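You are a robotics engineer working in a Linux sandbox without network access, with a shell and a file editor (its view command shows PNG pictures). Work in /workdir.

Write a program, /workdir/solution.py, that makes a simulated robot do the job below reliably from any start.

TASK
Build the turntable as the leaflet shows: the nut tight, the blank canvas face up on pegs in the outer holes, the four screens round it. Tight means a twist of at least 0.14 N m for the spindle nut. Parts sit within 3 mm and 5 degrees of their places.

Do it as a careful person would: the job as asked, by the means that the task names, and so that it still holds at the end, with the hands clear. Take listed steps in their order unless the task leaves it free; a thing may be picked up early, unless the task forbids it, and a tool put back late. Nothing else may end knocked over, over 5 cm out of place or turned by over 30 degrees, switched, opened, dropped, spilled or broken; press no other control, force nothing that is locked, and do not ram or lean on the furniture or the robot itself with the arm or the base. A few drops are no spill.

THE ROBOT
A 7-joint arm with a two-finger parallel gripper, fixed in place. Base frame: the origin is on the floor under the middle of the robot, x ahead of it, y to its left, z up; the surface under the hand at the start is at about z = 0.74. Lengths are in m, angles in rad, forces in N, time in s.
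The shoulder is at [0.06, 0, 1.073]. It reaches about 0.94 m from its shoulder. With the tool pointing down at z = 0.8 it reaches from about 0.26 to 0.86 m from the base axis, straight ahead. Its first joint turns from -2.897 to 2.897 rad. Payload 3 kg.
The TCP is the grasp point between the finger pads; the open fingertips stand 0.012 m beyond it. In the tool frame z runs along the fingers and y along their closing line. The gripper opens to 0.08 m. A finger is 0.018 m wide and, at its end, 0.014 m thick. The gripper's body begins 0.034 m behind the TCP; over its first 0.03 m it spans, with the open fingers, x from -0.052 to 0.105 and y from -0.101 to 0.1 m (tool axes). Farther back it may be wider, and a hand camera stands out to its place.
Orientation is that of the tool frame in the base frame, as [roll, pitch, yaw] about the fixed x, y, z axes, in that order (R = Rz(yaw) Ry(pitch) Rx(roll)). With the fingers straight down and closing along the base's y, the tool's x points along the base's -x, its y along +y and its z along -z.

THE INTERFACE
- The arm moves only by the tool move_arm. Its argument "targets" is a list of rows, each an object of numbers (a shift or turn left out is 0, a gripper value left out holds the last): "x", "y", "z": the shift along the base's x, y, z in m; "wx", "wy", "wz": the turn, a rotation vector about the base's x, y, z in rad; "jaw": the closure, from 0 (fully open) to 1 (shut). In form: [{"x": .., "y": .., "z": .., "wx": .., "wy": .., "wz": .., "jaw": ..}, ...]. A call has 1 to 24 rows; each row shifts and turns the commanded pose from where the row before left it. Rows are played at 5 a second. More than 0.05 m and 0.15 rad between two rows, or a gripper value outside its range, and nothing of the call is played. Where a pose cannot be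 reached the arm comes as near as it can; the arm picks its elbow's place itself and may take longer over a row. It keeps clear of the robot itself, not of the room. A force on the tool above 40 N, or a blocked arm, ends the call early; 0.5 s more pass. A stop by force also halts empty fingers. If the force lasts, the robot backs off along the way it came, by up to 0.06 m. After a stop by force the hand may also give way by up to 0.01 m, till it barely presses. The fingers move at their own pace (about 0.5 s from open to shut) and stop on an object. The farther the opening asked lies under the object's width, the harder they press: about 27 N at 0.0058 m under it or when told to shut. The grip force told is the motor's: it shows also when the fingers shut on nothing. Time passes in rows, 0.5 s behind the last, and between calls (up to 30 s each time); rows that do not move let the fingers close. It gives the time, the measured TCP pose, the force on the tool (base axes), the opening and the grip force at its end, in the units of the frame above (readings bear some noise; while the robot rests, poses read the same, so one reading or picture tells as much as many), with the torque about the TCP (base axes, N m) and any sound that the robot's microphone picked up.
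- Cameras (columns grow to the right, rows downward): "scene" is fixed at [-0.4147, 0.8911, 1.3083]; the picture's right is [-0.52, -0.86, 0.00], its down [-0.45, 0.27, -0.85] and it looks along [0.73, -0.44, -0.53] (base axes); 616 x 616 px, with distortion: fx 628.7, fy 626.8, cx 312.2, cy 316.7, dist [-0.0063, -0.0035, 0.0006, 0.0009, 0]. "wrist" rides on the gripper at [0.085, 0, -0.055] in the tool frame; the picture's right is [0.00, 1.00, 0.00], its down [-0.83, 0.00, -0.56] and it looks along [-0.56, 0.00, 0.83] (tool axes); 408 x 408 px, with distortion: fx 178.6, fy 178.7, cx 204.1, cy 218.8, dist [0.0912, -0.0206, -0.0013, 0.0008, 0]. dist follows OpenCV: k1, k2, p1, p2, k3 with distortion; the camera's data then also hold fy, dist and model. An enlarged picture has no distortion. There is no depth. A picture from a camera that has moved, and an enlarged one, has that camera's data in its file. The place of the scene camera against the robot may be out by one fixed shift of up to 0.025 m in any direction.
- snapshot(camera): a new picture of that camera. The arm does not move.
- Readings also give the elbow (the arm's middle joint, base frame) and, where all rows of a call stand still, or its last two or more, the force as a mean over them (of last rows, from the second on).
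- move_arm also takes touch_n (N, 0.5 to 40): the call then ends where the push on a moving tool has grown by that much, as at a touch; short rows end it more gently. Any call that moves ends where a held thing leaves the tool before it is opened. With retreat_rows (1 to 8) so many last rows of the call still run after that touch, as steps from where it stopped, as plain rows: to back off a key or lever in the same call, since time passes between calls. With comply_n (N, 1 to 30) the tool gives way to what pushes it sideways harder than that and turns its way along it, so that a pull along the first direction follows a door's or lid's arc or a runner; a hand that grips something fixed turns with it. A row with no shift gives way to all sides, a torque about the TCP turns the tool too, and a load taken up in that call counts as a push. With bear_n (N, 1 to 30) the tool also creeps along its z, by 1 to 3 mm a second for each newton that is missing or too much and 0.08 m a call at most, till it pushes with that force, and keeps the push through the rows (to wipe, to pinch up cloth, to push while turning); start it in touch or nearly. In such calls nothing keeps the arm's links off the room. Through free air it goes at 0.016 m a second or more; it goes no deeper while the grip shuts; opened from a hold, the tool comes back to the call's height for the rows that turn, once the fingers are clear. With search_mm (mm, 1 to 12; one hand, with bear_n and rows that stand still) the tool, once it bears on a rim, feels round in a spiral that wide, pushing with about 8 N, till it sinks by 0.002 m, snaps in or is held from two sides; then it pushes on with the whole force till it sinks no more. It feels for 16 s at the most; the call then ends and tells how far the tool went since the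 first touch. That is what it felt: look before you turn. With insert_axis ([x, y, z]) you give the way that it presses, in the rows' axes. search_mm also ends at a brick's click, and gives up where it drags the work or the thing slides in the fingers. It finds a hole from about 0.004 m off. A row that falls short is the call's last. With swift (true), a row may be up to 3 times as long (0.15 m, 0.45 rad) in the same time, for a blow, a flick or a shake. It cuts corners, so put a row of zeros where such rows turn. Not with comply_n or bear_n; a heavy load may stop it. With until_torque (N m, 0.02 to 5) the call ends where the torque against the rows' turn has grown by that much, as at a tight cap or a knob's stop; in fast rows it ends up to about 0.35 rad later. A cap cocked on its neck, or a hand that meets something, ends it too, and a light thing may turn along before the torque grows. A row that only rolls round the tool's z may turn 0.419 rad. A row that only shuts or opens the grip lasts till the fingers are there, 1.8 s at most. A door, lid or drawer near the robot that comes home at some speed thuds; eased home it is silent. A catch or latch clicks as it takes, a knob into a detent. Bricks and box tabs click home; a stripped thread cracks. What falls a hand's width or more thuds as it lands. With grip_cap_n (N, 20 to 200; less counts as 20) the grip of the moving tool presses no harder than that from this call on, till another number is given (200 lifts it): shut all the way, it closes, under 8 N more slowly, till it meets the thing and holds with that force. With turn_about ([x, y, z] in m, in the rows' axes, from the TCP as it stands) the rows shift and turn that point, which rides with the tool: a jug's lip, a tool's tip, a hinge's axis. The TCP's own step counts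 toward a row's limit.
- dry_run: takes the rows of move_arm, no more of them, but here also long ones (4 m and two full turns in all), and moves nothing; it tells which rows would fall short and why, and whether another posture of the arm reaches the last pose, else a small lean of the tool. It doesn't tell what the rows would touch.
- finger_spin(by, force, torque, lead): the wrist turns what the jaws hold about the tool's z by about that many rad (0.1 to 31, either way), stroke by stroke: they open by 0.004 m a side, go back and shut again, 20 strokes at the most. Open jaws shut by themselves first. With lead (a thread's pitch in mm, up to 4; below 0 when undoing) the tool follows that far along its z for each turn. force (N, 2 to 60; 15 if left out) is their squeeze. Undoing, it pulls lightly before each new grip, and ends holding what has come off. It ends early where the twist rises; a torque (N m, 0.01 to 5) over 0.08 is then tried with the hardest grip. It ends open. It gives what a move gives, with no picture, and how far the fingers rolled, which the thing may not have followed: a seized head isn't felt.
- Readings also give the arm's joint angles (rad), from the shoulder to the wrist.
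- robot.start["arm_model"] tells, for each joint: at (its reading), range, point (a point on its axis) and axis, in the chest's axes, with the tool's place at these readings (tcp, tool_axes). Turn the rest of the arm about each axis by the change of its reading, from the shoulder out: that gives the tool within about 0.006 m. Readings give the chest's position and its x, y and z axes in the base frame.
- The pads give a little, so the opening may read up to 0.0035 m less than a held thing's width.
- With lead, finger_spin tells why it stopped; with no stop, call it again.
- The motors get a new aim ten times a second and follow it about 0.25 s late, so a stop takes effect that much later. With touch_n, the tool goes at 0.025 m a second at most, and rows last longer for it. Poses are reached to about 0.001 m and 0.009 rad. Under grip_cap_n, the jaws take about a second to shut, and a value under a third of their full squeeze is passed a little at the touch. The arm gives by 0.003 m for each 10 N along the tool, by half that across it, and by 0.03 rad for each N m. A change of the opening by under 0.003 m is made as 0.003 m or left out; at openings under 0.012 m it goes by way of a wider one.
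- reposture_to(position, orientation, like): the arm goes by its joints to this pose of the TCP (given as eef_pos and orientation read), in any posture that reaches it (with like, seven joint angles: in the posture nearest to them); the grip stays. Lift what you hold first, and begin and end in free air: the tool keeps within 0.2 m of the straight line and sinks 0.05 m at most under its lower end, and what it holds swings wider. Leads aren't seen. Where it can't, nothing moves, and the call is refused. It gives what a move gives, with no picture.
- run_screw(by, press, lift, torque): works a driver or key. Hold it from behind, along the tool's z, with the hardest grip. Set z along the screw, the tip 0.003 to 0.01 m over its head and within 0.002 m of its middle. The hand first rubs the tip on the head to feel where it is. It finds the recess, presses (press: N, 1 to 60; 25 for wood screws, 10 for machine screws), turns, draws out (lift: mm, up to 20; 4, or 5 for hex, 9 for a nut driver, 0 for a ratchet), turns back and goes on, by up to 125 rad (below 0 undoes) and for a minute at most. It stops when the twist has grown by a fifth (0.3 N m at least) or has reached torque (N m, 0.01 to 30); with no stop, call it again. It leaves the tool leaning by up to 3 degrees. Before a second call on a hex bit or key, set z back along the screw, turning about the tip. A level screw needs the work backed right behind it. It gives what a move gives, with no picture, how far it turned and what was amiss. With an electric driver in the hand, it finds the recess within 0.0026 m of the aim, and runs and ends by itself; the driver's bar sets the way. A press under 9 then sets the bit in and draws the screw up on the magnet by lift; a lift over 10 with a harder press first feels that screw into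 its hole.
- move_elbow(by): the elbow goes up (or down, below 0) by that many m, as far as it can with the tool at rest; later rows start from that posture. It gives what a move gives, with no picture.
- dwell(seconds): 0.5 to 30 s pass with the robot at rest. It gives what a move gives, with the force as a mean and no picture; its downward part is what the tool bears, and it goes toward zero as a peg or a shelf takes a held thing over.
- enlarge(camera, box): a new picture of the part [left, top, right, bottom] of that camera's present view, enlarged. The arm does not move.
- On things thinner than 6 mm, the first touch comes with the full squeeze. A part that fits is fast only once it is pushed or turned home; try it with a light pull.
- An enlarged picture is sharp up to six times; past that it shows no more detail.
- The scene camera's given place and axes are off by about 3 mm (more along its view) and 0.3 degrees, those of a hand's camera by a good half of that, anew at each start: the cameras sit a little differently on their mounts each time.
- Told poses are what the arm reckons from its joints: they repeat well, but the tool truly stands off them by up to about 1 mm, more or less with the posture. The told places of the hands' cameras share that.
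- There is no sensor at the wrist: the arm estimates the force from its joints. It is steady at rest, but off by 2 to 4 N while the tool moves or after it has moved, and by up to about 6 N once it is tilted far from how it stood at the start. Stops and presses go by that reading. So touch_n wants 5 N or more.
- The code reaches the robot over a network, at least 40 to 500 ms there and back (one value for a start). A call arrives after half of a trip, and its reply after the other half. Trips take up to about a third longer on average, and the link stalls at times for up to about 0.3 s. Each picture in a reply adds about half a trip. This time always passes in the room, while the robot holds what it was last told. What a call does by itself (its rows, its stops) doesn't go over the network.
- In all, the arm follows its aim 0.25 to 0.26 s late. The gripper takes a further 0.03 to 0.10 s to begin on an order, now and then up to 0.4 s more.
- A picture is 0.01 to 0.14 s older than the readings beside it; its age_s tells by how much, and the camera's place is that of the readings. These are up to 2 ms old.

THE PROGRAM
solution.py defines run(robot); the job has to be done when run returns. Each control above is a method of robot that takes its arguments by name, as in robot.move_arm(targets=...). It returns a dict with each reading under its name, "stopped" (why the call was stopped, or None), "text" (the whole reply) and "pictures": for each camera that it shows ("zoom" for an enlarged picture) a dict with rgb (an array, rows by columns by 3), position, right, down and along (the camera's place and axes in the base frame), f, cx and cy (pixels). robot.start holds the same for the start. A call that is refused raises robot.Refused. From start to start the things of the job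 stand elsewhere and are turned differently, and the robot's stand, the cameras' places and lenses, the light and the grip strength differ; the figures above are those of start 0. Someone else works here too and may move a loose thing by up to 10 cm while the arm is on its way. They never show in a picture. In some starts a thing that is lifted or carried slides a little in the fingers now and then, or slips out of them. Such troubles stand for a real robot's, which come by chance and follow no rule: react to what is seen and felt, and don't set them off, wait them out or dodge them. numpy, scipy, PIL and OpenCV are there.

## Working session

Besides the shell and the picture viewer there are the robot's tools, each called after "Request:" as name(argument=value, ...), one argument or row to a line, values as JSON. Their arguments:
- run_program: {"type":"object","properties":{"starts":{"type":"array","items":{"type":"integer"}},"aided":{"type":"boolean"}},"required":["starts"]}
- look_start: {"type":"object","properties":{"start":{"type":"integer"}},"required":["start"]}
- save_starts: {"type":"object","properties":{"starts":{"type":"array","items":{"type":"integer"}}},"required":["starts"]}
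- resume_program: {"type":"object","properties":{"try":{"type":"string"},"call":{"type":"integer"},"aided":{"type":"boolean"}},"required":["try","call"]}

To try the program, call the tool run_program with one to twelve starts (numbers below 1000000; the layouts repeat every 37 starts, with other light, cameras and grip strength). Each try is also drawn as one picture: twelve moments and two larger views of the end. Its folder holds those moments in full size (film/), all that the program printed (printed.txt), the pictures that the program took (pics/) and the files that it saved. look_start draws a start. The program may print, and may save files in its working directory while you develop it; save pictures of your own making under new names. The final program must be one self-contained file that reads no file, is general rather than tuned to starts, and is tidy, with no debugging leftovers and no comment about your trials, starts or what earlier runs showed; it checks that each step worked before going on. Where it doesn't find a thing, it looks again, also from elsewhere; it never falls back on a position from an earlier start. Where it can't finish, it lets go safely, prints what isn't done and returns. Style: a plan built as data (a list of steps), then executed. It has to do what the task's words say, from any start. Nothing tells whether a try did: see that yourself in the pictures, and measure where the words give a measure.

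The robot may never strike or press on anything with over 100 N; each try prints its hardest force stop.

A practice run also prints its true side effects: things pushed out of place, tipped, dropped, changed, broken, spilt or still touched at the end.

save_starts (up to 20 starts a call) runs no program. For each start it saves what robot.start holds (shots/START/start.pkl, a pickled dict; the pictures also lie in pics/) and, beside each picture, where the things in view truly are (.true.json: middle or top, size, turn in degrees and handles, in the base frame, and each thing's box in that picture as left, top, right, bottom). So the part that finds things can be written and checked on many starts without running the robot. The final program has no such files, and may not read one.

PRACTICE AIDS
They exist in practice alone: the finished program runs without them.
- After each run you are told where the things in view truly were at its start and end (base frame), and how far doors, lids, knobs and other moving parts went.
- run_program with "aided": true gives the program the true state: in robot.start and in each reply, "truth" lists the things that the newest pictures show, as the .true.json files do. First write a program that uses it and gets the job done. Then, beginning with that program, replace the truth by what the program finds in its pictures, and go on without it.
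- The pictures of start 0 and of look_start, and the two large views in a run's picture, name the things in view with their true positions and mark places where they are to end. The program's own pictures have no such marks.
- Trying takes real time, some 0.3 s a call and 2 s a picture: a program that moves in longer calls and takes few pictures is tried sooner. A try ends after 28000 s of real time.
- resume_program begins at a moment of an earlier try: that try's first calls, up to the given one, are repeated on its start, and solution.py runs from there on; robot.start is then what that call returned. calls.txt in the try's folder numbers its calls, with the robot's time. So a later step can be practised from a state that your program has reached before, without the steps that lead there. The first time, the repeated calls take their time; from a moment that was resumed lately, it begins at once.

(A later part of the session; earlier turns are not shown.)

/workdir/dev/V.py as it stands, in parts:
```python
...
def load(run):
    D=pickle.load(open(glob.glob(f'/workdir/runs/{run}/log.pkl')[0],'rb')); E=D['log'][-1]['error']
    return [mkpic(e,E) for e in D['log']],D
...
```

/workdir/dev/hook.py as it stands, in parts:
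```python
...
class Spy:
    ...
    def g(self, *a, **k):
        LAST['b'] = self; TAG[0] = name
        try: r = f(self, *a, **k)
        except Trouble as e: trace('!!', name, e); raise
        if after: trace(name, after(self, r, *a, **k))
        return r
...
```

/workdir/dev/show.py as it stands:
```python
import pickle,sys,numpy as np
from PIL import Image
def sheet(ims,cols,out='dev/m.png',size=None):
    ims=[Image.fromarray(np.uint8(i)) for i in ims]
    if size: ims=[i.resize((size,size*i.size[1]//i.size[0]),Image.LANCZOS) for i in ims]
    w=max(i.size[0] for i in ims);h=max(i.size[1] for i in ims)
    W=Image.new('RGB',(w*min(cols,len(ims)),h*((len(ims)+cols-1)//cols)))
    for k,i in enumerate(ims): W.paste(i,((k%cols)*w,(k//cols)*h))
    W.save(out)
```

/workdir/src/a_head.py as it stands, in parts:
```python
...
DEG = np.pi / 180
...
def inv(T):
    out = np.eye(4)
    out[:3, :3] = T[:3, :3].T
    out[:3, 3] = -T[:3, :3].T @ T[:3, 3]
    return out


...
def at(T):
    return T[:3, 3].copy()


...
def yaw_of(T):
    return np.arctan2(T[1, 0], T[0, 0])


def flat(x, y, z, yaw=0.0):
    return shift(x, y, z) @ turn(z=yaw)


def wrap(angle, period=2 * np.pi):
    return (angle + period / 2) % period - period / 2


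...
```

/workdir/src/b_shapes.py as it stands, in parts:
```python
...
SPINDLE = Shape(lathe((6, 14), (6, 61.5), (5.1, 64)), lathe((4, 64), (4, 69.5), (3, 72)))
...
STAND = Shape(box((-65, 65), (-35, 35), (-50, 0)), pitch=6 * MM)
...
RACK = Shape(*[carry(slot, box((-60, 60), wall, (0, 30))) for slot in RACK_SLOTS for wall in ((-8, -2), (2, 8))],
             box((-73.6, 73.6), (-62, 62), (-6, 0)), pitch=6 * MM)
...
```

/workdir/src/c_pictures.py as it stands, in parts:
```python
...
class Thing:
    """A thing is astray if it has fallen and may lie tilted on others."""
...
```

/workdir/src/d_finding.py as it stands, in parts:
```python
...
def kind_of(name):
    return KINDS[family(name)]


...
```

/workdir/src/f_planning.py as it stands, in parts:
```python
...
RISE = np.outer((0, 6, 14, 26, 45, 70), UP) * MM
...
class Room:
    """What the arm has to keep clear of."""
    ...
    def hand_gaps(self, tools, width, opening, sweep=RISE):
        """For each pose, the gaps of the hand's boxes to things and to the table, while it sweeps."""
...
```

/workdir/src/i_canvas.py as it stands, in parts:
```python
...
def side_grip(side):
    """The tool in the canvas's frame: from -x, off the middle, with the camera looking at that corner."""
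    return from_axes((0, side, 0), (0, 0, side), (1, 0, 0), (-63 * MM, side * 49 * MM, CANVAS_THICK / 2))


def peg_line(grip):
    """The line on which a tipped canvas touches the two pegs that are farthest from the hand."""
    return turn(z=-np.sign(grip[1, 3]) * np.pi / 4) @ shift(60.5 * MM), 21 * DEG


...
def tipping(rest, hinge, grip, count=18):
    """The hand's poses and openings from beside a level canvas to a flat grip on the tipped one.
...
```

```bash
cd /workdir && grep -B4 -A6 "passed its limit" runs/028_start30/trace.txt | cut -c1-185; grep -n "canvas" runs/028_start8/trace.txt | grep -v look_over | cut -c1-185 | head -16; sed -n 9,20p runs/028_start2/trace.txt | cut -c1-185
```

```text
 105.5 c100 see_load hub p45 sh 0.65 d [ 0.1 -0.  -0. ] [ 0.  0. -0.] at [0.3197 0.5453 0.8517] | true-est [0.3 0.7 0.3] tilt 0
 105.5 c101 aim spindle p46 sh 0.67 d [-0.  -0.1  0. ] [ 0. -0. -0.] at [0.3645 0.5046 0.74  ] 
 110.0 c104 see_load hub p47 sh 0.65 d [ 0. -0. -0.] [0. 0. 0.] at [0.3641 0.5049 0.8222] | true-est [ 1.   1.  -0.2] tilt 0
 110.0 c105 aim spindle p48 sh 0.71 d [ 0.1 -0.1 -0.1] [-0. -0. -0.] at [0.3647 0.5046 0.7399] 
 118.8 c109     move_arm {'stopped': 'stopped in row 14: the force on the tool passed its limit at'} tcp [0.3648 0.5046 0.7858] F [0.4, 0.3, -0.2] w 0.0568
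 118.8 c109 lower left 0.4
 123.5 c114 sits hub p49 sh 0.62 d [-0.6  0.2  0.3] [-0.  0.  0.] at [0.3641 0.5048 0.7663] | true-est [ 0.9  1.2 -0.3] tilt 0
 129.3 c119 check_neighbours orange arm p50 sh 0.76 d [-0.   0.4 -0.3] [-0.  -0.   0.1] at [0.6533 0.1679 0.7397] | true-est [0.7 1.1 0.3] tilt 0
 129.3 c119 check_neighbours peg 1 p50 sh 0.79 d [ 0.   0.4 -0.1] [ 0. -0. -0.] at [0.4875 0.3167 0.7629] | true-est [ 0.5  0.3 -0.5] tilt 0
 129.3 c120 approach yellow arm p51 sh 0.69 d [-0.6 -0.2 -0.2] [0. 0. 0.] at [0.5223 0.2378 0.7398] | true-est [0.7 0.2 0.2] tilt 0
 131.2 c122 approach yellow arm p52 sh 0.68 d [ 0.   0.1 -0.5] [ 0. -0. -0.] at [0.5223 0.2379 0.7395] | true-est [0.7 0.1 0.5] tilt 0
148: 752.3 c498 take_canvas canvas p176 sh 0.77 d [ 1.5 -0.1 -1.2] [ 0.   0.  -0.1] at [0.1784 0.5951 0.7888] | true-est [0.6 0.9 0.7] tilt 0
149: 753.9 c500 take_canvas canvas p177 sh 0.76 d [-0.1 -0.1 -0.9] [0. 0. 0.] at [0.1784 0.595  0.7891] | true-est [0.6 1.  0.4] tilt 0
150: 766.3 c505 take_canvas w 0.0123 F 34.2
151: 771.2 c509 see_load canvas p178 sh 0.72 d [-2.6  0.2 -4.3] [-0.   3.2 -0.1] at [0.3369 0.418  0.891 ] | true-est [0.  2.8 1.1] tilt 21
154: 773.8 c512 see_load canvas p180 sh 0.79 d [-0.1 -0.   0.1] [-0.  0.  0.] at [0.3382 0.4188 0.862 ] | true-est [0.7 3.  1.1] tilt 21
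159: 825.9 c560 take_canvas canvas p206 sh 0.82 d [ 4.5  2.  -1.1] [0.  0.  1.3] at [0.18   0.5995 0.7889] | true-est [1.  1.5 0.6] tilt 0
160: 827.5 c562 take_canvas canvas p207 sh 0.80 d [ 0.1  0.  -1.1] [0. 0. 0.] at [0.1801 0.5996 0.7889] | true-est [0.9 1.4 0.6] tilt 0
161: 842.4 c569 take_canvas w 0.0124 F 33.8
162: 847.3 c573 see_load canvas p208 sh 0.74 d [-5.8  0.2 -5.3] [-0.1  4.4 -0.2] at [0.3376 0.4195 0.891 ] | true-est [0.3 1.3 1.1] tilt 21
165: 849.9 c576 see_load canvas p210 sh 0.76 d [-0.  0.  0.] [-0.  0. -0.] at [0.3385 0.419  0.8611] | true-est [0.4 0.8 1. ] tilt 21
170: 902.0 c627 take_canvas canvas p236 sh 0.82 d [ 5.8  1.8 -1.2] [0.  0.  0.3] at [0.1828 0.605  0.7888] | true-est [0.2 1.  0.7] tilt 0
171: 903.6 c629 take_canvas canvas p237 sh 0.79 d [ 0. -0. -1.] [ 0.  0. -0.] at [0.1828 0.605  0.789 ] | true-est [0.2 1.  0.5] tilt 0
172: 917.0 c635 take_canvas w 0.0123 F 34.4
173: 922.9 c640 see_load canvas p238 sh 0.72 d [-4.8  0.3 -1. ] [-0.1  6.4 -0.2] at [0.3391 0.4144 0.8902] | true-est [0.8 3.5 1.9] tilt 21
176: 925.5 c643 see_load canvas p240 sh 0.78 d [-0. -0.  0.] [-0. -0.  0.] at [0.3386 0.4185 0.8617] | true-est [0.3 3.3 1.4] tilt 21
181: 977.4 c690 take_canvas canvas p266 sh 0.81 d [ 5.7  3.8 -1.2] [-0.   0.   3.3] at [0.1837 0.6118 0.7888] | true-est [0.3 1.2 0.7] tilt 0
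  52.2 c61 take slide ring lean 0 cost 0.4 w 0.04 F 26.1
  62.1 c67 see_load slide ring p36 sh 0.77 d [-0.  0. -0.] [0. 0. 0.] at [0.4178 0.5062 0.8522] | true-est [-0.8 -0.2 -1.2] tilt 0
  62.1 c68 aim spindle p37 sh 0.55 d [-0.7 -1.3  0.2] [ 0. -0. -0.] at [0.4593 0.4614 0.7402] 
  64.9 c70 see_load slide ring p38 sh 0.76 d [-0. -0.  0.] [0. 0. 0.] at [0.4591 0.4615 0.8224] | true-est [-1.1 -0.5 -0.4] tilt 0
  64.9 c71 aim spindle p39 sh 0.57 d [-0.3  0.3  0.5] [ 0. -0.  0.] at [0.4589 0.4614 0.7405] 
  71.0 c73     move_arm {'stopped': 'stopped in row 12: the held thing left the tool; the command'} tcp [0.4579 0.4609 0.7866] F [0.5, -0.7, 2.2] w 0.012
  71.0 c73 !! lower the hand was stopped in row 12: the held thing left the tool; the commanded pose is now the measured one
  89.6 c107 look_over_table leaflet[0.61  0.652] holder[0.758 0.318] stand[0.285 0.635] canvas[0.285 0.635] rack[0.166 0.752] yellow arm[0.655 0.223] orange arm[0.679 0.161] hub[0.89  0
 109.2 c112 approach hub p65 sh 0.63 d [-3.5 -0.5  0.8] [-0.  -0.   0.5] at [0.8872 0.1737 0.7408] | true-est [-0.2  0.3 -0.8] tilt 0
 111.8 c114 approach hub p66 sh 0.63 d [-0.2  0.1  1.1] [-0. -0. -0.] at [0.887  0.1736 0.7411] | true-est [ 0.   0.4 -1.1] tilt 0
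 122.2 c123 see_load hub p67 sh 0.70 d [-0.6  0.  -0.8] [ 0. -0. -0.] at [0.8878 0.1737 0.7711] | true-est [-0.7  0.3 -1.1] tilt 0
 122.2 c123 take hub lean 22 cost 0.9 w 0.057 F 26.1
```

```bash
cd /workdir && cat > /tmp/t_can.py <<'E'
exec(open('dev/V.py').read())
SH=lambda n:{'spindle':SPINDLE,'stand':STAND,'rack':RACK}.get(n) or kind_of(n).shape
for run in ('028_start8','028_start3','028_start17','028_start5'):
    D=pickle.load(open(f'runs/{run}/log.pkl','rb')); W={n:Thing(n,SH(n),T) for n,T in D['things'] if not n.startswith('screen') and n!='canvas'}
    R=Room(None,list(W.values()))
    for f in [f for f in D['fits'] if f['who']=='see_load' and f['name']=='canvas'][1::2]:
        tool=D['log'][f['pics'][-1]]['tool']; g=inv(f['pose'])@tool
        k=min(range(4),key=lambda k:abs(wrap(yaw_of(W['yellow arm'].pose)+k*np.pi/2-yaw_of(f['pose'])))); rest=W['yellow arm'].pose@flat(0,0,.034,k*np.pi/2)
        print(run,at(g)*1e3)
        for G,nm in ((side_grip(np.sign(g[1,3])),'nominal'),(g,'real')):
          for a in (21,24,27):
            if nm=='nominal' and a>21: continue
            h=(peg_line(G)[0],a*DEG); way=tipping(rest,h,G,7)
            gp=np.array([R.hand_gaps([t],o,o,RISE[:1])[0] for t,o in way]); print('   ',nm,a,'min over way per box',(gp.min(0)*1e3).clip(-99,99).round(1),'per step',(gp.min(1)*1e3).round(1))
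E
OMP_NUM_THREADS=1 python /tmp/t_can.py; grep -h "lower left" -B0 runs/028_start{3,17,5}/trace.txt | wc -l; tail -12 runs/028_start8/trace.txt | cut -c1-260
```

```text
028_start8 [-58.5667 -51.4294   8.6936]
    nominal 21 min over way per box [29.8 28.5 27.6  5.4  8.4 56.6 45.2 38.5] per step [17.3  8.4  8.5  9.4 13.7 15.9 12.8 10.3  7.8  5.4]
    real 21 min over way per box [26.8 32.  30.9  0.   8.4 56.6 45.3 39.4] per step [14.3  8.6  8.4  8.9 11.1  9.   6.9  4.7  2.5  0. ]
    real 24 min over way per box [26.8 32.  30.9  2.3  8.4 56.6 45.3 39.4] per step [14.3  8.6  8.4  8.9 11.   8.6  6.4  4.2  2.3  5.2]
    real 27 min over way per box [26.8 32.  30.9  3.9  8.4 56.6 45.3 39.4] per step [14.3  8.6  8.4  8.9 10.8  8.3  6.   3.9  6.4 15.3]
028_start8 [-57.3328 -54.3553   8.6973]
    nominal 21 min over way per box [29.8 28.5 27.6  5.4  8.4 56.6 45.2 38.5] per step [17.3  8.4  8.5  9.4 13.7 15.9 12.8 10.3  7.8  5.4]
    real 21 min over way per box [23.8 35.4 34.   0.   9.  56.5 45.2 40.5] per step [10.3  8.1  8.1  8.1  6.5  4.6  2.7  0.7  0.   0. ]
    real 24 min over way per box [23.8 35.4 34.   0.   9.  56.5 45.2 40.5] per step [10.3  8.1  8.1  8.1  6.3  4.2  2.2  0.1  0.   5.1]
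    real 27 min over way per box [23.8 35.4 34.   0.2  9.  56.5 45.2 40.5] per step [10.3  8.1  8.1  8.1  6.2  3.9  1.8  0.2  6.6 15.2]
028_start8 [-61.4514 -53.6144   8.7059]
    nominal 21 min over way per box [29.8 28.5 27.6  5.4  8.4 56.6 45.2 38.5] per step [17.3  8.4  8.5  9.4 13.7 15.9 12.8 10.3  7.8  5.4]
    real 21 min over way per box [30.3 35.5 33.2  0.  10.9 56.5 45.2 40.3] per step [9.7 6.5 6.6 6.6 5.2 3.1 1.2 0.  0.  0. ]
    real 24 min over way per box [30.3 35.5 33.2  0.  10.9 56.5 45.2 40.3] per step [9.7 6.5 6.6 6.6 5.  2.7 0.9 0.  0.  5.1]
    real 27 min over way per box [30.3 35.5 33.2  0.  10.9 56.5 45.2 40.3] per step [ 9.7  6.5  6.6  6.6  4.9  2.5  0.6  0.   6.2 15.2]
028_start8 [-64.1384 -56.8169   8.697 ]
    nominal 21 min over way per box [29.8 28.5 27.6  5.4  8.4 56.6 45.2 38.5] per step [17.3  8.4  8.5  9.4 13.7 15.9 12.8 10.3  7.8  5.4]
    real 21 min over way per box [26.8 33.2 29.2  0.  14.4 56.6 45.2 41.4] per step [6.4 2.3 2.3 2.3 1.1 0.  0.  0.  0.  0. ]
    real 24 min over way per box [26.8 33.2 29.2  0.  14.4 56.6 45.2 41.4] per step [6.4 2.3 2.3 2.3 1.  0.  0.  0.  0.  5.1]
    real 27 min over way per box [26.8 33.2 29.2  0.  14.4 56.6 45.2 41.4] per step [ 6.4  2.3  2.3  2.3  0.7  0.   0.   0.   5.8 15.3]
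028_start3 [-60.8356 -53.0194   8.6326]
    nominal 21 min over way per box [28.6 27.2 26.1 10.4  8.4 56.6 44.7 38.3] per step [26.4  8.4  8.7  9.6 14.1 17.6 18.9 15.7 12.8 10.4]
    real 21 min over way per box [29.7 33.1 32.2  2.2  9.5 56.5 45.2 38.6] per step [17.2  9.5 10.5 11.8 12.9 10.9  8.5  6.5  4.3  2.2]
    real 24 min over way per box [29.7 33.1 32.2  4.   9.5 56.5 45.2 38.6] per step [17.2  9.5 10.5 11.8 12.8 10.6  8.   6.   4.   5.6]
    real 27 min over way per box [29.7 33.1 32.2  5.6  9.5 56.5 45.2 38.6] per step [17.2  9.5 10.5 11.8 12.6 10.3  7.6  5.6  6.6 15.7]
028_start17 [-56.934  -51.889    8.6613]
    nominal 21 min over way per box [29.2 27.8 26.8  8.3  8.6 56.6 44.7 38.3] per step [20.2  8.6  9.  10.1 14.6 18.1 16.7 13.5 10.7  8.3]
    real 21 min over way per box [24.4 31.6 30.4  3.2  8.2 56.6 45.2 38.6] per step [17.8  8.6  8.2  8.6 12.4 12.5 10.3  8.   5.8  3.2]
    real 24 min over way per box [24.4 31.6 30.4  5.2  8.2 56.6 45.2 38.6] per step [17.8  8.6  8.2  8.6 13.2 12.2  9.7  7.4  5.2  5.2]
    real 27 min over way per box [24.4 31.6 30.4  6.8  8.2 56.6 45.2 38.6] per step [17.8  8.6  8.2  8.6 14.  11.9  9.3  7.   6.8 15. ]
028_start5 [-61.4054 -52.3898   8.6644]
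    nominal 21 min over way per box [28.7 27.3 26.1  7.   8.4 56.6 44.9 38.3] per step [20.8  8.4  8.6  9.6 14.  17.5 14.9 12.   9.3  7. ]
    real 21 min over way per box [26.4 31.6 30.8  0.8  9.1 56.6 45.3 39.1] per step [15.6  9.1  9.8 11.  12.1 10.   7.4  5.3  3.   0.8]
    real 24 min over way per box [26.4 31.6 30.8  2.6  9.1 56.6 45.3 39.1] per step [15.6  9.1  9.8 11.  12.   9.7  6.9  4.8  2.6  5. ]
    real 27 min over way per box [26.4 31.6 30.8  4.4  9.1 56.6 45.3 39.1] per step [15.6  9.1  9.8 11.  11.8  9.5  6.4  4.4  5.7 15.1]
93
1000.7 c705 see_load canvas p270 sh 0.79 d [-0.  0. -0.] [-0.  0. -0.] at [0.3382 0.4194 0.8616] | true-est [0.8 2.5 1.5] tilt 21
1000.7 c706 aim yellow arm p271 sh 0.62 d [ 0.  -0.1 -0.7] [-0. -0.  0.] at [0.3349 0.4187 0.7793] | true-est [1.1 0.3 0.7] tilt 0
1014.8 c715 lower left 0.9
1030.4 c721     move_arm {'out of reach, approached as far as the arm can': "row 6 (row 6: the arm would meet the robot's body; short by 0.036 m and 0.087 rad)"} tcp [-0.1398  0.4328  1.1676] F [-0.1, 0.3, -0.9] w 0.0589
1031.2 c722     move_arm {'out of reach, approached as far as the arm can': "row 1 (row 1: the arm would meet the robot's body; short by 0.023 m and 0.052 rad)"} tcp [-0.1397  0.4331  1.1678] F [-0.3, 0.4, -0.9] w 0.0589
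1031.9 c723     move_arm {'out of reach, approached as far as the arm can': "row 1 (row 1: the arm would meet the robot's body; short by 0.023 m and 0.052 rad)"} tcp [-0.1397  0.4331  1.1678] F [-0.3, 0.4, -0.9] w 0.0589
1032.7 c724     move_arm {'out of reach, approached as far as the arm can': "row 1 (row 1: the arm would meet the robot's body; short by 0.023 m and 0.052 rad)"} tcp [-0.1397  0.4331  1.1678] F [-0.3, 0.4, -1.0] w 0.0589
1033.5 c725     move_arm {'out of reach, approached as far as the arm can': "row 1 (row 1: the arm would meet the robot's body; short by 0.023 m and 0.052 rad)"} tcp [-0.1397  0.4331  1.1678] F [-0.3, 0.4, -0.9] w 0.0589
1034.3 c726     move_arm {'out of reach, approached as far as the arm can': "row 1 (row 1: the arm would meet the robot's body; short by 0.023 m and 0.052 rad)"} tcp [-0.1397  0.4331  1.1678] F [-0.3, 0.3, -0.9] w 0.0589
1034.3 c726 !! travel the hand does not get to its place
1034.3 c726 !! look_over_table the hand does not get to its place
1037.4 c728 cpu 172.63499528100002
```

```bash
cd /workdir && wc -l src/*.py && cat src/a_head.py src/b_shapes.py src/c_pictures.py
```

```text
   97 src/a_head.py
  131 src/b_shapes.py
  183 src/c_pictures.py
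  320 src/d_finding.py
  190 src/e_arm.py
  165 src/f_planning.py
  349 src/g_handling.py
  209 src/h_building.py
  144 src/i_canvas.py
   59 src/j_screens.py
   40 src/z_run.py
 1887 total
"""Builds the pouring turntable from its loose parts, guided by the wrist camera."""
import contextlib
import itertools
from dataclasses import dataclass, replace

import cv2
import numpy as np
from scipy.spatial import ConvexHull, cKDTree
from scipy.spatial.transform import Rotation

MM = 0.001
DEG = np.pi / 180
TABLE = 0.74
UP = np.array([0.0, 0.0, 1.0])


class Trouble(Exception):
    """A step did not have the effect that it should have."""


# ---------------------------------------------------------------- poses (4 x 4 matrices)

def shift(x=0.0, y=0.0, z=0.0):
    T = np.eye(4)
    T[:3, 3] = x, y, z
    return T


def turn(x=0.0, y=0.0, z=0.0):
    T = np.eye(4)
    T[:3, :3] = cv2.Rodrigues(np.array([x, y, z], float))[0]
    return T


def from_axes(x, y, z, origin):
    T = shift(*origin)
    T[:3, :3] = Rotation.from_matrix(np.transpose([x, y, z])).as_matrix()
    return T


def twist(six):
    return shift(*six[:3]) @ turn(*six[3:])


def untwist(T):
    return np.r_[T[:3, 3], Rotation.from_matrix(T[:3, :3]).as_rotvec()]


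def inv(T):
    out = np.eye(4)
    out[:3, :3] = T[:3, :3].T
    out[:3, 3] = -T[:3, :3].T @ T[:3, 3]
    return out


def carry(T, points):
    return np.asarray(points) @ T[:3, :3].T + T[:3, 3]


def at(T):
    return T[:3, 3].copy()


def moved_to(T, point):
    out = T.copy()
    out[:3, 3] = point
    return out


def beneath(T, rest):
    """The pose rest, moved on its level to lie right under T."""
    return moved_to(rest, (T[0, 3], T[1, 3], rest[2, 3]))


def yaw_of(T):
    return np.arctan2(T[1, 0], T[0, 0])


def flat(x, y, z, yaw=0.0):
    return shift(x, y, z) @ turn(z=yaw)


def wrap(angle, period=2 * np.pi):
    return (angle + period / 2) % period - period / 2


def unit(v):
    return v / np.maximum(np.linalg.norm(v, axis=-1, keepdims=True), 1e-12)


def grid(*axes):
    return np.stack(np.meshgrid(*axes, indexing="ij"), -1).reshape(-1, len(axes))


def pointing_down(point, heading, lean=0.0):
    """The tool with its camera looking along heading; lean swings the fingers that way."""
    return flat(*point, heading) @ turn(y=np.pi - lean)


# ---------------------------------------------------------------- shapes (sizes in mm)

def box(x, y, z):
    return grid(x, y, z) * MM


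def lathe(*profile, centre=(0, 0), sides=36):
    """A convex solid of revolution from (radius, height) pairs."""
    a = np.arange(sides) * 2 * np.pi / sides
    return np.array([(centre[0] + r * c, centre[1] + r * s, z)
                     for r, z in profile for c, s in zip(np.cos(a), np.sin(a))]) * MM


def rim(radius, z, centre=(0, 0)):
    """The mouth of a hole, as a disc without thickness."""
    return lathe((radius, z - 0.01), (radius, z + 0.01), centre=centre)


def all_round(*solids):
    return [carry(turn(z=k * np.pi / 2), s) for k in range(4) for s in solids]


class Shape:
    """A union of convex solids, with points along its edges and over its skin."""

    def __init__(self, *solids, marks=(), pitch=3 * MM):
        self.planes, self.balls, edges, skin = [], [], [], []
        for n, corners in enumerate([*solids, *marks]):
            hull = ConvexHull(corners)
            edges += self._edges(hull, pitch / 3)
            if n < len(solids):
                self.planes.append(np.unique(hull.equations.round(6), axis=0))
                middle = (corners.min(0) + corners.max(0)) / 2
                self.balls.append((middle, np.linalg.norm(corners - middle, axis=1).max()))
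                skin += [self._fill(*corners[face], max(pitch, hull.area ** 0.5 / 40)) for face in hull.simplices]
        self.solids, self.corners = solids, np.concatenate(solids)
        self.points, self.runs, self.faces_a, self.faces_b = np.concatenate(edges, 1)
        self.sharp = (self.faces_a * self.faces_b).sum(1) < np.cos(25 * DEG)
        skin = np.concatenate([self.points[self.sharp], *skin])
        self.skin = skin[np.unique(np.round(skin / pitch * 1.2), axis=0, return_index=True)[1]]

    @staticmethod
    def _edges(hull, pitch):
        found, normals = [], hull.equations[:, :3]
        for face, (corners, others) in enumerate(zip(hull.simplices, hull.neighbors)):
            for k, other in enumerate(others):
                if other > face and normals[face] @ normals[other] < 0.9999:
                    a, b = hull.points[np.delete(corners, k)]
                    count = int(np.ceil(np.linalg.norm(b - a) / pitch - 0.05))
                    points = a + np.outer((np.arange(count) + 0.5) / max(count, 1), b - a)
                    found.append(np.stack(np.broadcast_arrays(points, unit(b - a), normals[face], normals[other])))
        return found

    @staticmethod
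    def _fill(a, b, c, pitch):
        steps = [np.linspace(0, 1, 2 + int(np.linalg.norm(end - a) / pitch)) for end in (b, c)]
        s = grid(*steps)
        return a + s[s.sum(1) < 1.001] @ [b - a, c - a]

    def hides(self, points, eye, shrink=0.2 * MM):
        """Which of the points lie behind or inside the shape, seen from eye (shape's frame)."""
        hidden = np.zeros(len(points), bool)
        rays = eye - points
        for planes, (middle, radius) in zip(self.planes, self.balls):
            near = np.flatnonzero(~hidden & (np.linalg.norm(np.cross(unit(rays), middle - points), axis=1) < radius))
            height = points[near] @ planes[:, :3].T + planes[:, 3] + shrink
            rate = rays[near] @ planes[:, :3].T + 1e-12
            reach = -height / rate
            enter = np.where(rate < 0, reach, 0).max(1, initial=0)
            leave = np.where(rate > 0, reach, 1).min(1, initial=1)
            hidden[near] = enter < leave
        return hidden


def finger(side):
    """The pad, tip and shank of a shut finger as the camera sees them, in the tool's frame."""
    pad, tip = box((-8.8, 8.8), (0.05, 9.5), (-5.7, 9.45)), box((-8.8, 8.8), (9.5, 14.45), (-5.7, 9.5))
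    shank = np.r_[box((-9, 9), (8, 15.5), (-5.7,)), box((-10.5, 10.5), (15, 26.5), (-23, -36))]
    return [solid * (1, side, 1) for solid in (pad, tip, shank)]


def post():
    """A corner post of the base: its core and the flared walls of its two slots."""
    walls = [np.r_[box((106.2, 118.2), (back, slot), (14, 59.3)), box((106.2, 118.2), (back, mouth), (64,))]
             for back, slot, mouth in ((118.2, 122.25, 120.4), (130.15, 126.1, 128.05))]
    return [box((118.3, 129.9), (118.3, 129.9), (14, 63.8)), *walls, *[wall[:, [1, 0, 2]] for wall in walls]]


def lug():
    foot = [(12.5, 12.5), (26, 12.5), (12.5, 26), (20.3, 20.3)]
    top = [(14.5, 14.5), (25, 14.5), (14.5, 25), (20.3, 20.3)]
    return np.array([(*p, z) for ring, z in ((foot, 14), (foot, 28), (top, 32)) for p in ring]) * MM


def bar(notch):
    """An arm of the cross, with the heights between which its middle is solid."""
    halves = [box(ends, (-11.9, 11.9), (0, 14)) for ends in ((-97, -12.5), (12.5, 97))]
    holes = [rim(4.35, 14, (x, 0)) for x in (-80, -55, 55, 80)]
    return Shape(*halves, box((-12.5, 12.5), (-11.9, 11.9), notch), marks=[*holes, rim(6.55, notch[1])])


def slab(thickness):
    """The canvas, which gets thinner in a grip."""
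    return Shape(box((-75, 75), (-75, 75), 8.5 + np.array([-0.5, 0.5]) * thickness / MM))


FINGERS = {side: Shape(*finger(side)) for side in (-1, 1)}
PALM = Shape(box((-32, 32), (-102, 102), (-125, -34)), pitch=20 * MM)
SPINDLE = Shape(lathe((6, 14), (6, 61.5), (5.1, 64)), lathe((4, 64), (4, 69.5), (3, 72)))
BASE = Shape(box((-140, 140), (-140, 140), (1, 13)), *all_round(*post()))
RING = Shape(lathe((20.9, 0), (20.9, 12)), marks=[rim(7.6, 12)])
HUB = Shape(lathe((28.9, 0), (28.9, 14)), *all_round(lug()), marks=[rim(6.4, 14)])
YELLOW, ORANGE = bar((0, 7)), bar((7, 14))
COLLAR = Shape(lathe((13.8, 0), (13.8, 9)), marks=[rim(7.5, 9)])
NUT = Shape(lathe((14.5, 4.6), (14.5, 14.2)), lathe((8, 0), (8, 4.6)), marks=[rim(4.15, 15)])
PEG = Shape(lathe((11.95, -9.9), (11.95, 10)), lathe((2.55, -23), (4.05, -19.5), (4.05, -9.9)),
            lathe((4, 10), (4, 14.4), (1.25, 24.2)))
PEG_BODY = Shape(lathe((11.95, -9.9), (11.95, 10)))
CANVAS_THICK = 17 * MM
CANVAS = slab(CANVAS_THICK)
SCREEN = Shape(np.r_[box((-116, 116), (-1.55, 1.55), (0,)), box((-112.7, 112.7), (-1.55, 1.55), (105,))])
HOLDER = Shape(box((-111, 111), (-21, 21), (0, 4)), box((-97, 97), (-12, 12), (4, 22)))
HOLDER_HOLES = grid((-81, -27, 27, 81), (0,), (22,)) * MM
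STAND = Shape(box((-65, 65), (-35, 35), (-50, 0)), pitch=6 * MM)
RACK_SLOTS = [shift(y=y * MM) for y in (-48, -16, 16, 48)]
FULL_RACK = Shape(*[carry(slot, SCREEN.corners) for slot in RACK_SLOTS], pitch=6 * MM)
RACK = Shape(*[carry(slot, box((-60, 60), wall, (0, 30))) for slot in RACK_SLOTS for wall in ((-8, -2), (2, 8))],
             box((-73.6, 73.6), (-62, 62), (-6, 0)), pitch=6 * MM)
LEAFLET = Shape(np.r_[box((-200, 200), (0, 180), (0,)), box((-200, 200), (150,), (260,))], pitch=9 * MM)


# ---------------------------------------------------------------- pictures and fits

@dataclass(eq=False)
class Thing:
    """A thing is astray if it has fallen and may lie tilted on others."""
    name: str
    shape: Shape
    pose: np.ndarray
    astray: bool = False


def camera_pose(data):
    return from_axes(data["right"], data["down"], data["along"], data["position"])


class Picture:
    """An undistorted wrist picture with the tool's pose and the camera's mounting error."""

    def __init__(self, data, mount, opening, error):
        self.rgb = np.float32(data["rgb"])
        self.f, self.centre = data["f"], np.array([data["cx"], data["cy"]]) - 0.5
        self.tool, self.mount, self.opening = camera_pose(data) @ inv(mount), mount, opening
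        self.correct(error)
        self.held, self._tensors = [], {}

    def correct(self, error):
        self.camera = self.tool @ error @ self.mount
        self.eye = at(self.camera)

    def hand(self):
        fingers = [Thing("finger", shape, self.tool @ shift(y=side * self.opening / 2)) for side, shape in FINGERS.items()]
        return [Thing("palm", PALM, self.tool), *fingers]

    def project(self, points):
        local = (points - self.eye) @ self.camera[:3, :3]
        return self.centre + self.f * local[..., :2] / np.maximum(local[..., 2:], 1e-4)

    def on_level(self, pixels, z):
        rays = np.c_[(pixels - self.centre) / self.f, np.ones(len(pixels))] @ self.camera[:3, :3].T
        return self.eye + rays * ((z - self.eye[2]) / np.minimum(rays[:, 2:], -1e-3))

    def holds(self, pixels, margin=2):
        return ((pixels >= margin) & (pixels <= len(self.rgb) - 1 - margin)).all(-1)

    def sees(self, points, things=(), hand=True):
        seen = self.holds(self.project(points))
        for thing in [*self.hand() * hand, *self.held, *things]:
            back, left = inv(thing.pose), np.flatnonzero(seen)
            seen[left] = ~thing.shape.hides(carry(back, points[left]), carry(back, self.eye))
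        return seen

    def motion(self, points, frame):
        """Pixels moved by the points for a small shift and turn along the axes of frame."""
        axes = frame[:3, :3].T
        ways = np.concatenate([np.broadcast_to(axes, (len(points), 3, 3)),
                               np.cross(axes, (points - at(frame))[:, None])], 1)
        return (self.project(points[:, None] + 1e-5 * ways) - self.project(points)[:, None]) / 1e-5

    def tensor(self, blur):
        """Edge strength by direction (cosine and sine of twice its angle), 1 for a clear edge."""
        if blur not in self._tensors:
            smooth = cv2.GaussianBlur(self.rgb, (0, 0), 1.0)
            gx, gy = (cv2.Sobel(smooth, -1, *d, scale=1 / 8) for d in ((1, 0), (0, 1)))
            parts = np.dstack([(gx * gx - gy * gy).sum(2), 2 * (gx * gy).sum(2), (gx * gx + gy * gy).sum(2)])
            floor = 8 * np.percentile(parts[..., 2], 40) + 1.0
            local = cv2.GaussianBlur(parts[..., 2], (0, 0), 1.5)
            strength = parts[..., :2] / (0.6 * parts[..., 2] + 0.4 * local + floor)[..., None]
            self._tensors[blur] = cv2.GaussianBlur(strength, (0, 0), blur) * max(1, blur / 1.6)
        return self._tensors[blur]


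def sample(image, pixels):
    pixels = np.float32(pixels)
    return cv2.remap(image, pixels[..., 0], pixels[..., 1], cv2.INTER_LINEAR, borderMode=cv2.BORDER_REPLICATE)


def outline(thing, picture, others=(), spacing=4, hand=True):
    """The visible edge points of a thing, and the edges' normals in the picture."""
    shape = thing.shape
    to_eye = carry(inv(thing.pose), picture.eye) - shape.points
    front_a, front_b = (to_eye * shape.faces_a).sum(1) > 0, (to_eye * shape.faces_b).sum(1) > 0
    index = np.flatnonzero((front_a != front_b) | (front_a & shape.sharp))
    points = carry(thing.pose, shape.points[index])
    pixels = picture.project(points)
    along = unit(picture.project(carry(thing.pose, shape.points[index] + 1e-4 * shape.runs[index])) - pixels)
    keep = np.flatnonzero(picture.holds(pixels))
    keep = keep[picture.sees(points[keep], [thing, *others], hand)]
    cells = np.c_[pixels[keep] // spacing, np.abs(along[keep, 0]) > 0.7]
    keep = keep[np.unique(cells, axis=0, return_index=True)[1]]
    return points[keep], along[keep, ::-1] * (1, -1)


def edge_offsets(picture, points, normals, reach):
    """How far along its normal the nearest clear edge lies from each point, and its weight."""
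    steps = np.arange(-reach - 2, reach + 2.1, 0.5)
    lines = picture.project(points)[:, None] + steps[:, None] * normals[:, None]
    aside = (normals[:, ::-1] * (1, -1))[:, None]
    profile = sum(sample(picture.rgb, lines + k * aside) for k in (-1.5, -0.5, 0.5, 1.5)) / 4
    profile = cv2.GaussianBlur(profile, (9, 1), 1.4)
    slope = np.linalg.norm(profile[:, 2:] - profile[:, :-2], axis=2)
    steps, before, middle, after = steps[2:-2], slope[:, :-2], slope[:, 1:-1], slope[:, 2:]
    clear = middle ** 2 / (middle ** 2 + (2.5 * np.percentile(slope, 30) + 1) ** 2)
    merit = (middle >= before) * (middle > after) * clear * middle ** 0.5 * np.exp(-(steps / reach) ** 2)
    best = np.arange(len(points)), merit.argmax(1)
    bend = np.minimum(before[best] - 2 * middle[best] + after[best], -1e-6)
    offsets = steps[best[1]] + 0.25 * np.clip((before[best] - after[best]) / bend, -2, 2)
    return offsets, clear[best] ** 2 * (merit[best] > 0)


def measure(thing, picture, frame, reach, others=(), hand=True):
    """Equations that tie a small move of the thing to the edges near its outline."""
    points, normals = outline(thing, picture, others, hand=hand)
    if not len(points):
        return []
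    rows = (picture.motion(points, frame) * normals[:, None]).sum(2)
    return [(rows, *edge_offsets(picture, points, normals, reach))]


def scan(thing, pictures, moves, frame, others=(), blur=2.0, hand=True):
    """The share of the outline that lies on edges, for each small move (six numbers in frame)."""
    total, count = np.zeros(len(moves)), 0
    for picture in pictures:
        points, normals = outline(thing, picture, others, 4 + 2 * blur, hand)
        if len(points):
            pixels = picture.project(points) + np.tensordot(moves, picture.motion(points, frame), (1, 1))
            doubled = np.c_[normals[:, 0] ** 2 - normals[:, 1] ** 2, 2 * normals[:, 0] * normals[:, 1]]
            total += ((sample(picture.tensor(blur), pixels) * doubled).sum(2) * picture.holds(pixels, 0)).sum(1)
            count += len(points)
    return total / max(count, 1)


def solve(rows, offsets, weights, spread, strayed, tolerance):
    """A robust least-squares step, held back by the expected spread of each unknown."""
    step = np.zeros(len(spread))
    for scale in (2.0, 1.4, 1.0, 1.0):
        agree = weights / (1 + ((offsets - rows @ step) / (scale * tolerance)) ** 2) ** 2
        scaled = rows * spread
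        normal = scaled.T @ (scaled * agree[:, None]) / 4 + np.eye(len(spread))
        step = spread * np.linalg.solve(normal, scaled.T @ (agree * offsets) / 4 - strayed / spread)
    return step


def fit(thing, pictures, spread, others=(), axes=None, reaches=(6, 4, 3, 2, 2)):
    """Moves the thing onto its edges in the pictures; returns the share of them that agree.

    spread tells how far it may be off along and about the axes (those of the base by default).
    """
    spread, strayed, share = np.maximum(spread, 1e-7), np.zeros(6), 0.0
    for reach in reaches:
        frame = moved_to(np.eye(4) if axes is None else axes, at(thing.pose))
        found = sum((measure(thing, picture, frame, reach, others) for picture in pictures), [])
        if not found:
            return 0.0
        rows, offsets, weights = map(np.concatenate, zip(*found))
        step = solve(rows, offsets, weights, spread, strayed, reach / 2)
        strayed += step
        thing.pose = frame @ twist(step) @ inv(frame) @ thing.pose
        share = np.mean(weights * (np.abs(offsets - rows @ step) < 1.5))
    return share


def camera_error(pictures):
    """The camera's mounting error in the tool's frame, from pictures of the fingers."""
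    for picture in pictures:
        picture.correct(np.eye(4))
    frame, spread = shift(z=3 * MM), np.r_[[2 * MM] * 3, [0.002] * 3]
    moves = np.c_[grid(*[np.arange(-6, 6.1, 0.6) * MM] * 3), np.zeros((21 ** 3, 3))]
    scores = sum(scan(finger, [p], moves, p.tool, blur=3, hand=False) for p in pictures for finger in p.hand()[1:])
    strayed, steps = np.zeros(6), moves[scores.argmax()]
    hand = np.eye(4)
    for reach in (8, 6, 4, 3, 2, 2):
        strayed += steps
        hand = frame @ twist(steps) @ inv(frame) @ hand
        found = []
        for picture in pictures:
            picture.correct(inv(hand))
            for finger in picture.hand()[1:]:
                found += measure(finger, picture, picture.tool @ frame, reach, hand=False)
        rows, offsets, weights = map(np.concatenate, zip(*found))
        steps = solve(rows, offsets, weights, spread, strayed, reach / 2)
    return inv(hand), np.mean(weights * (np.abs(offsets) < 1.5))
```

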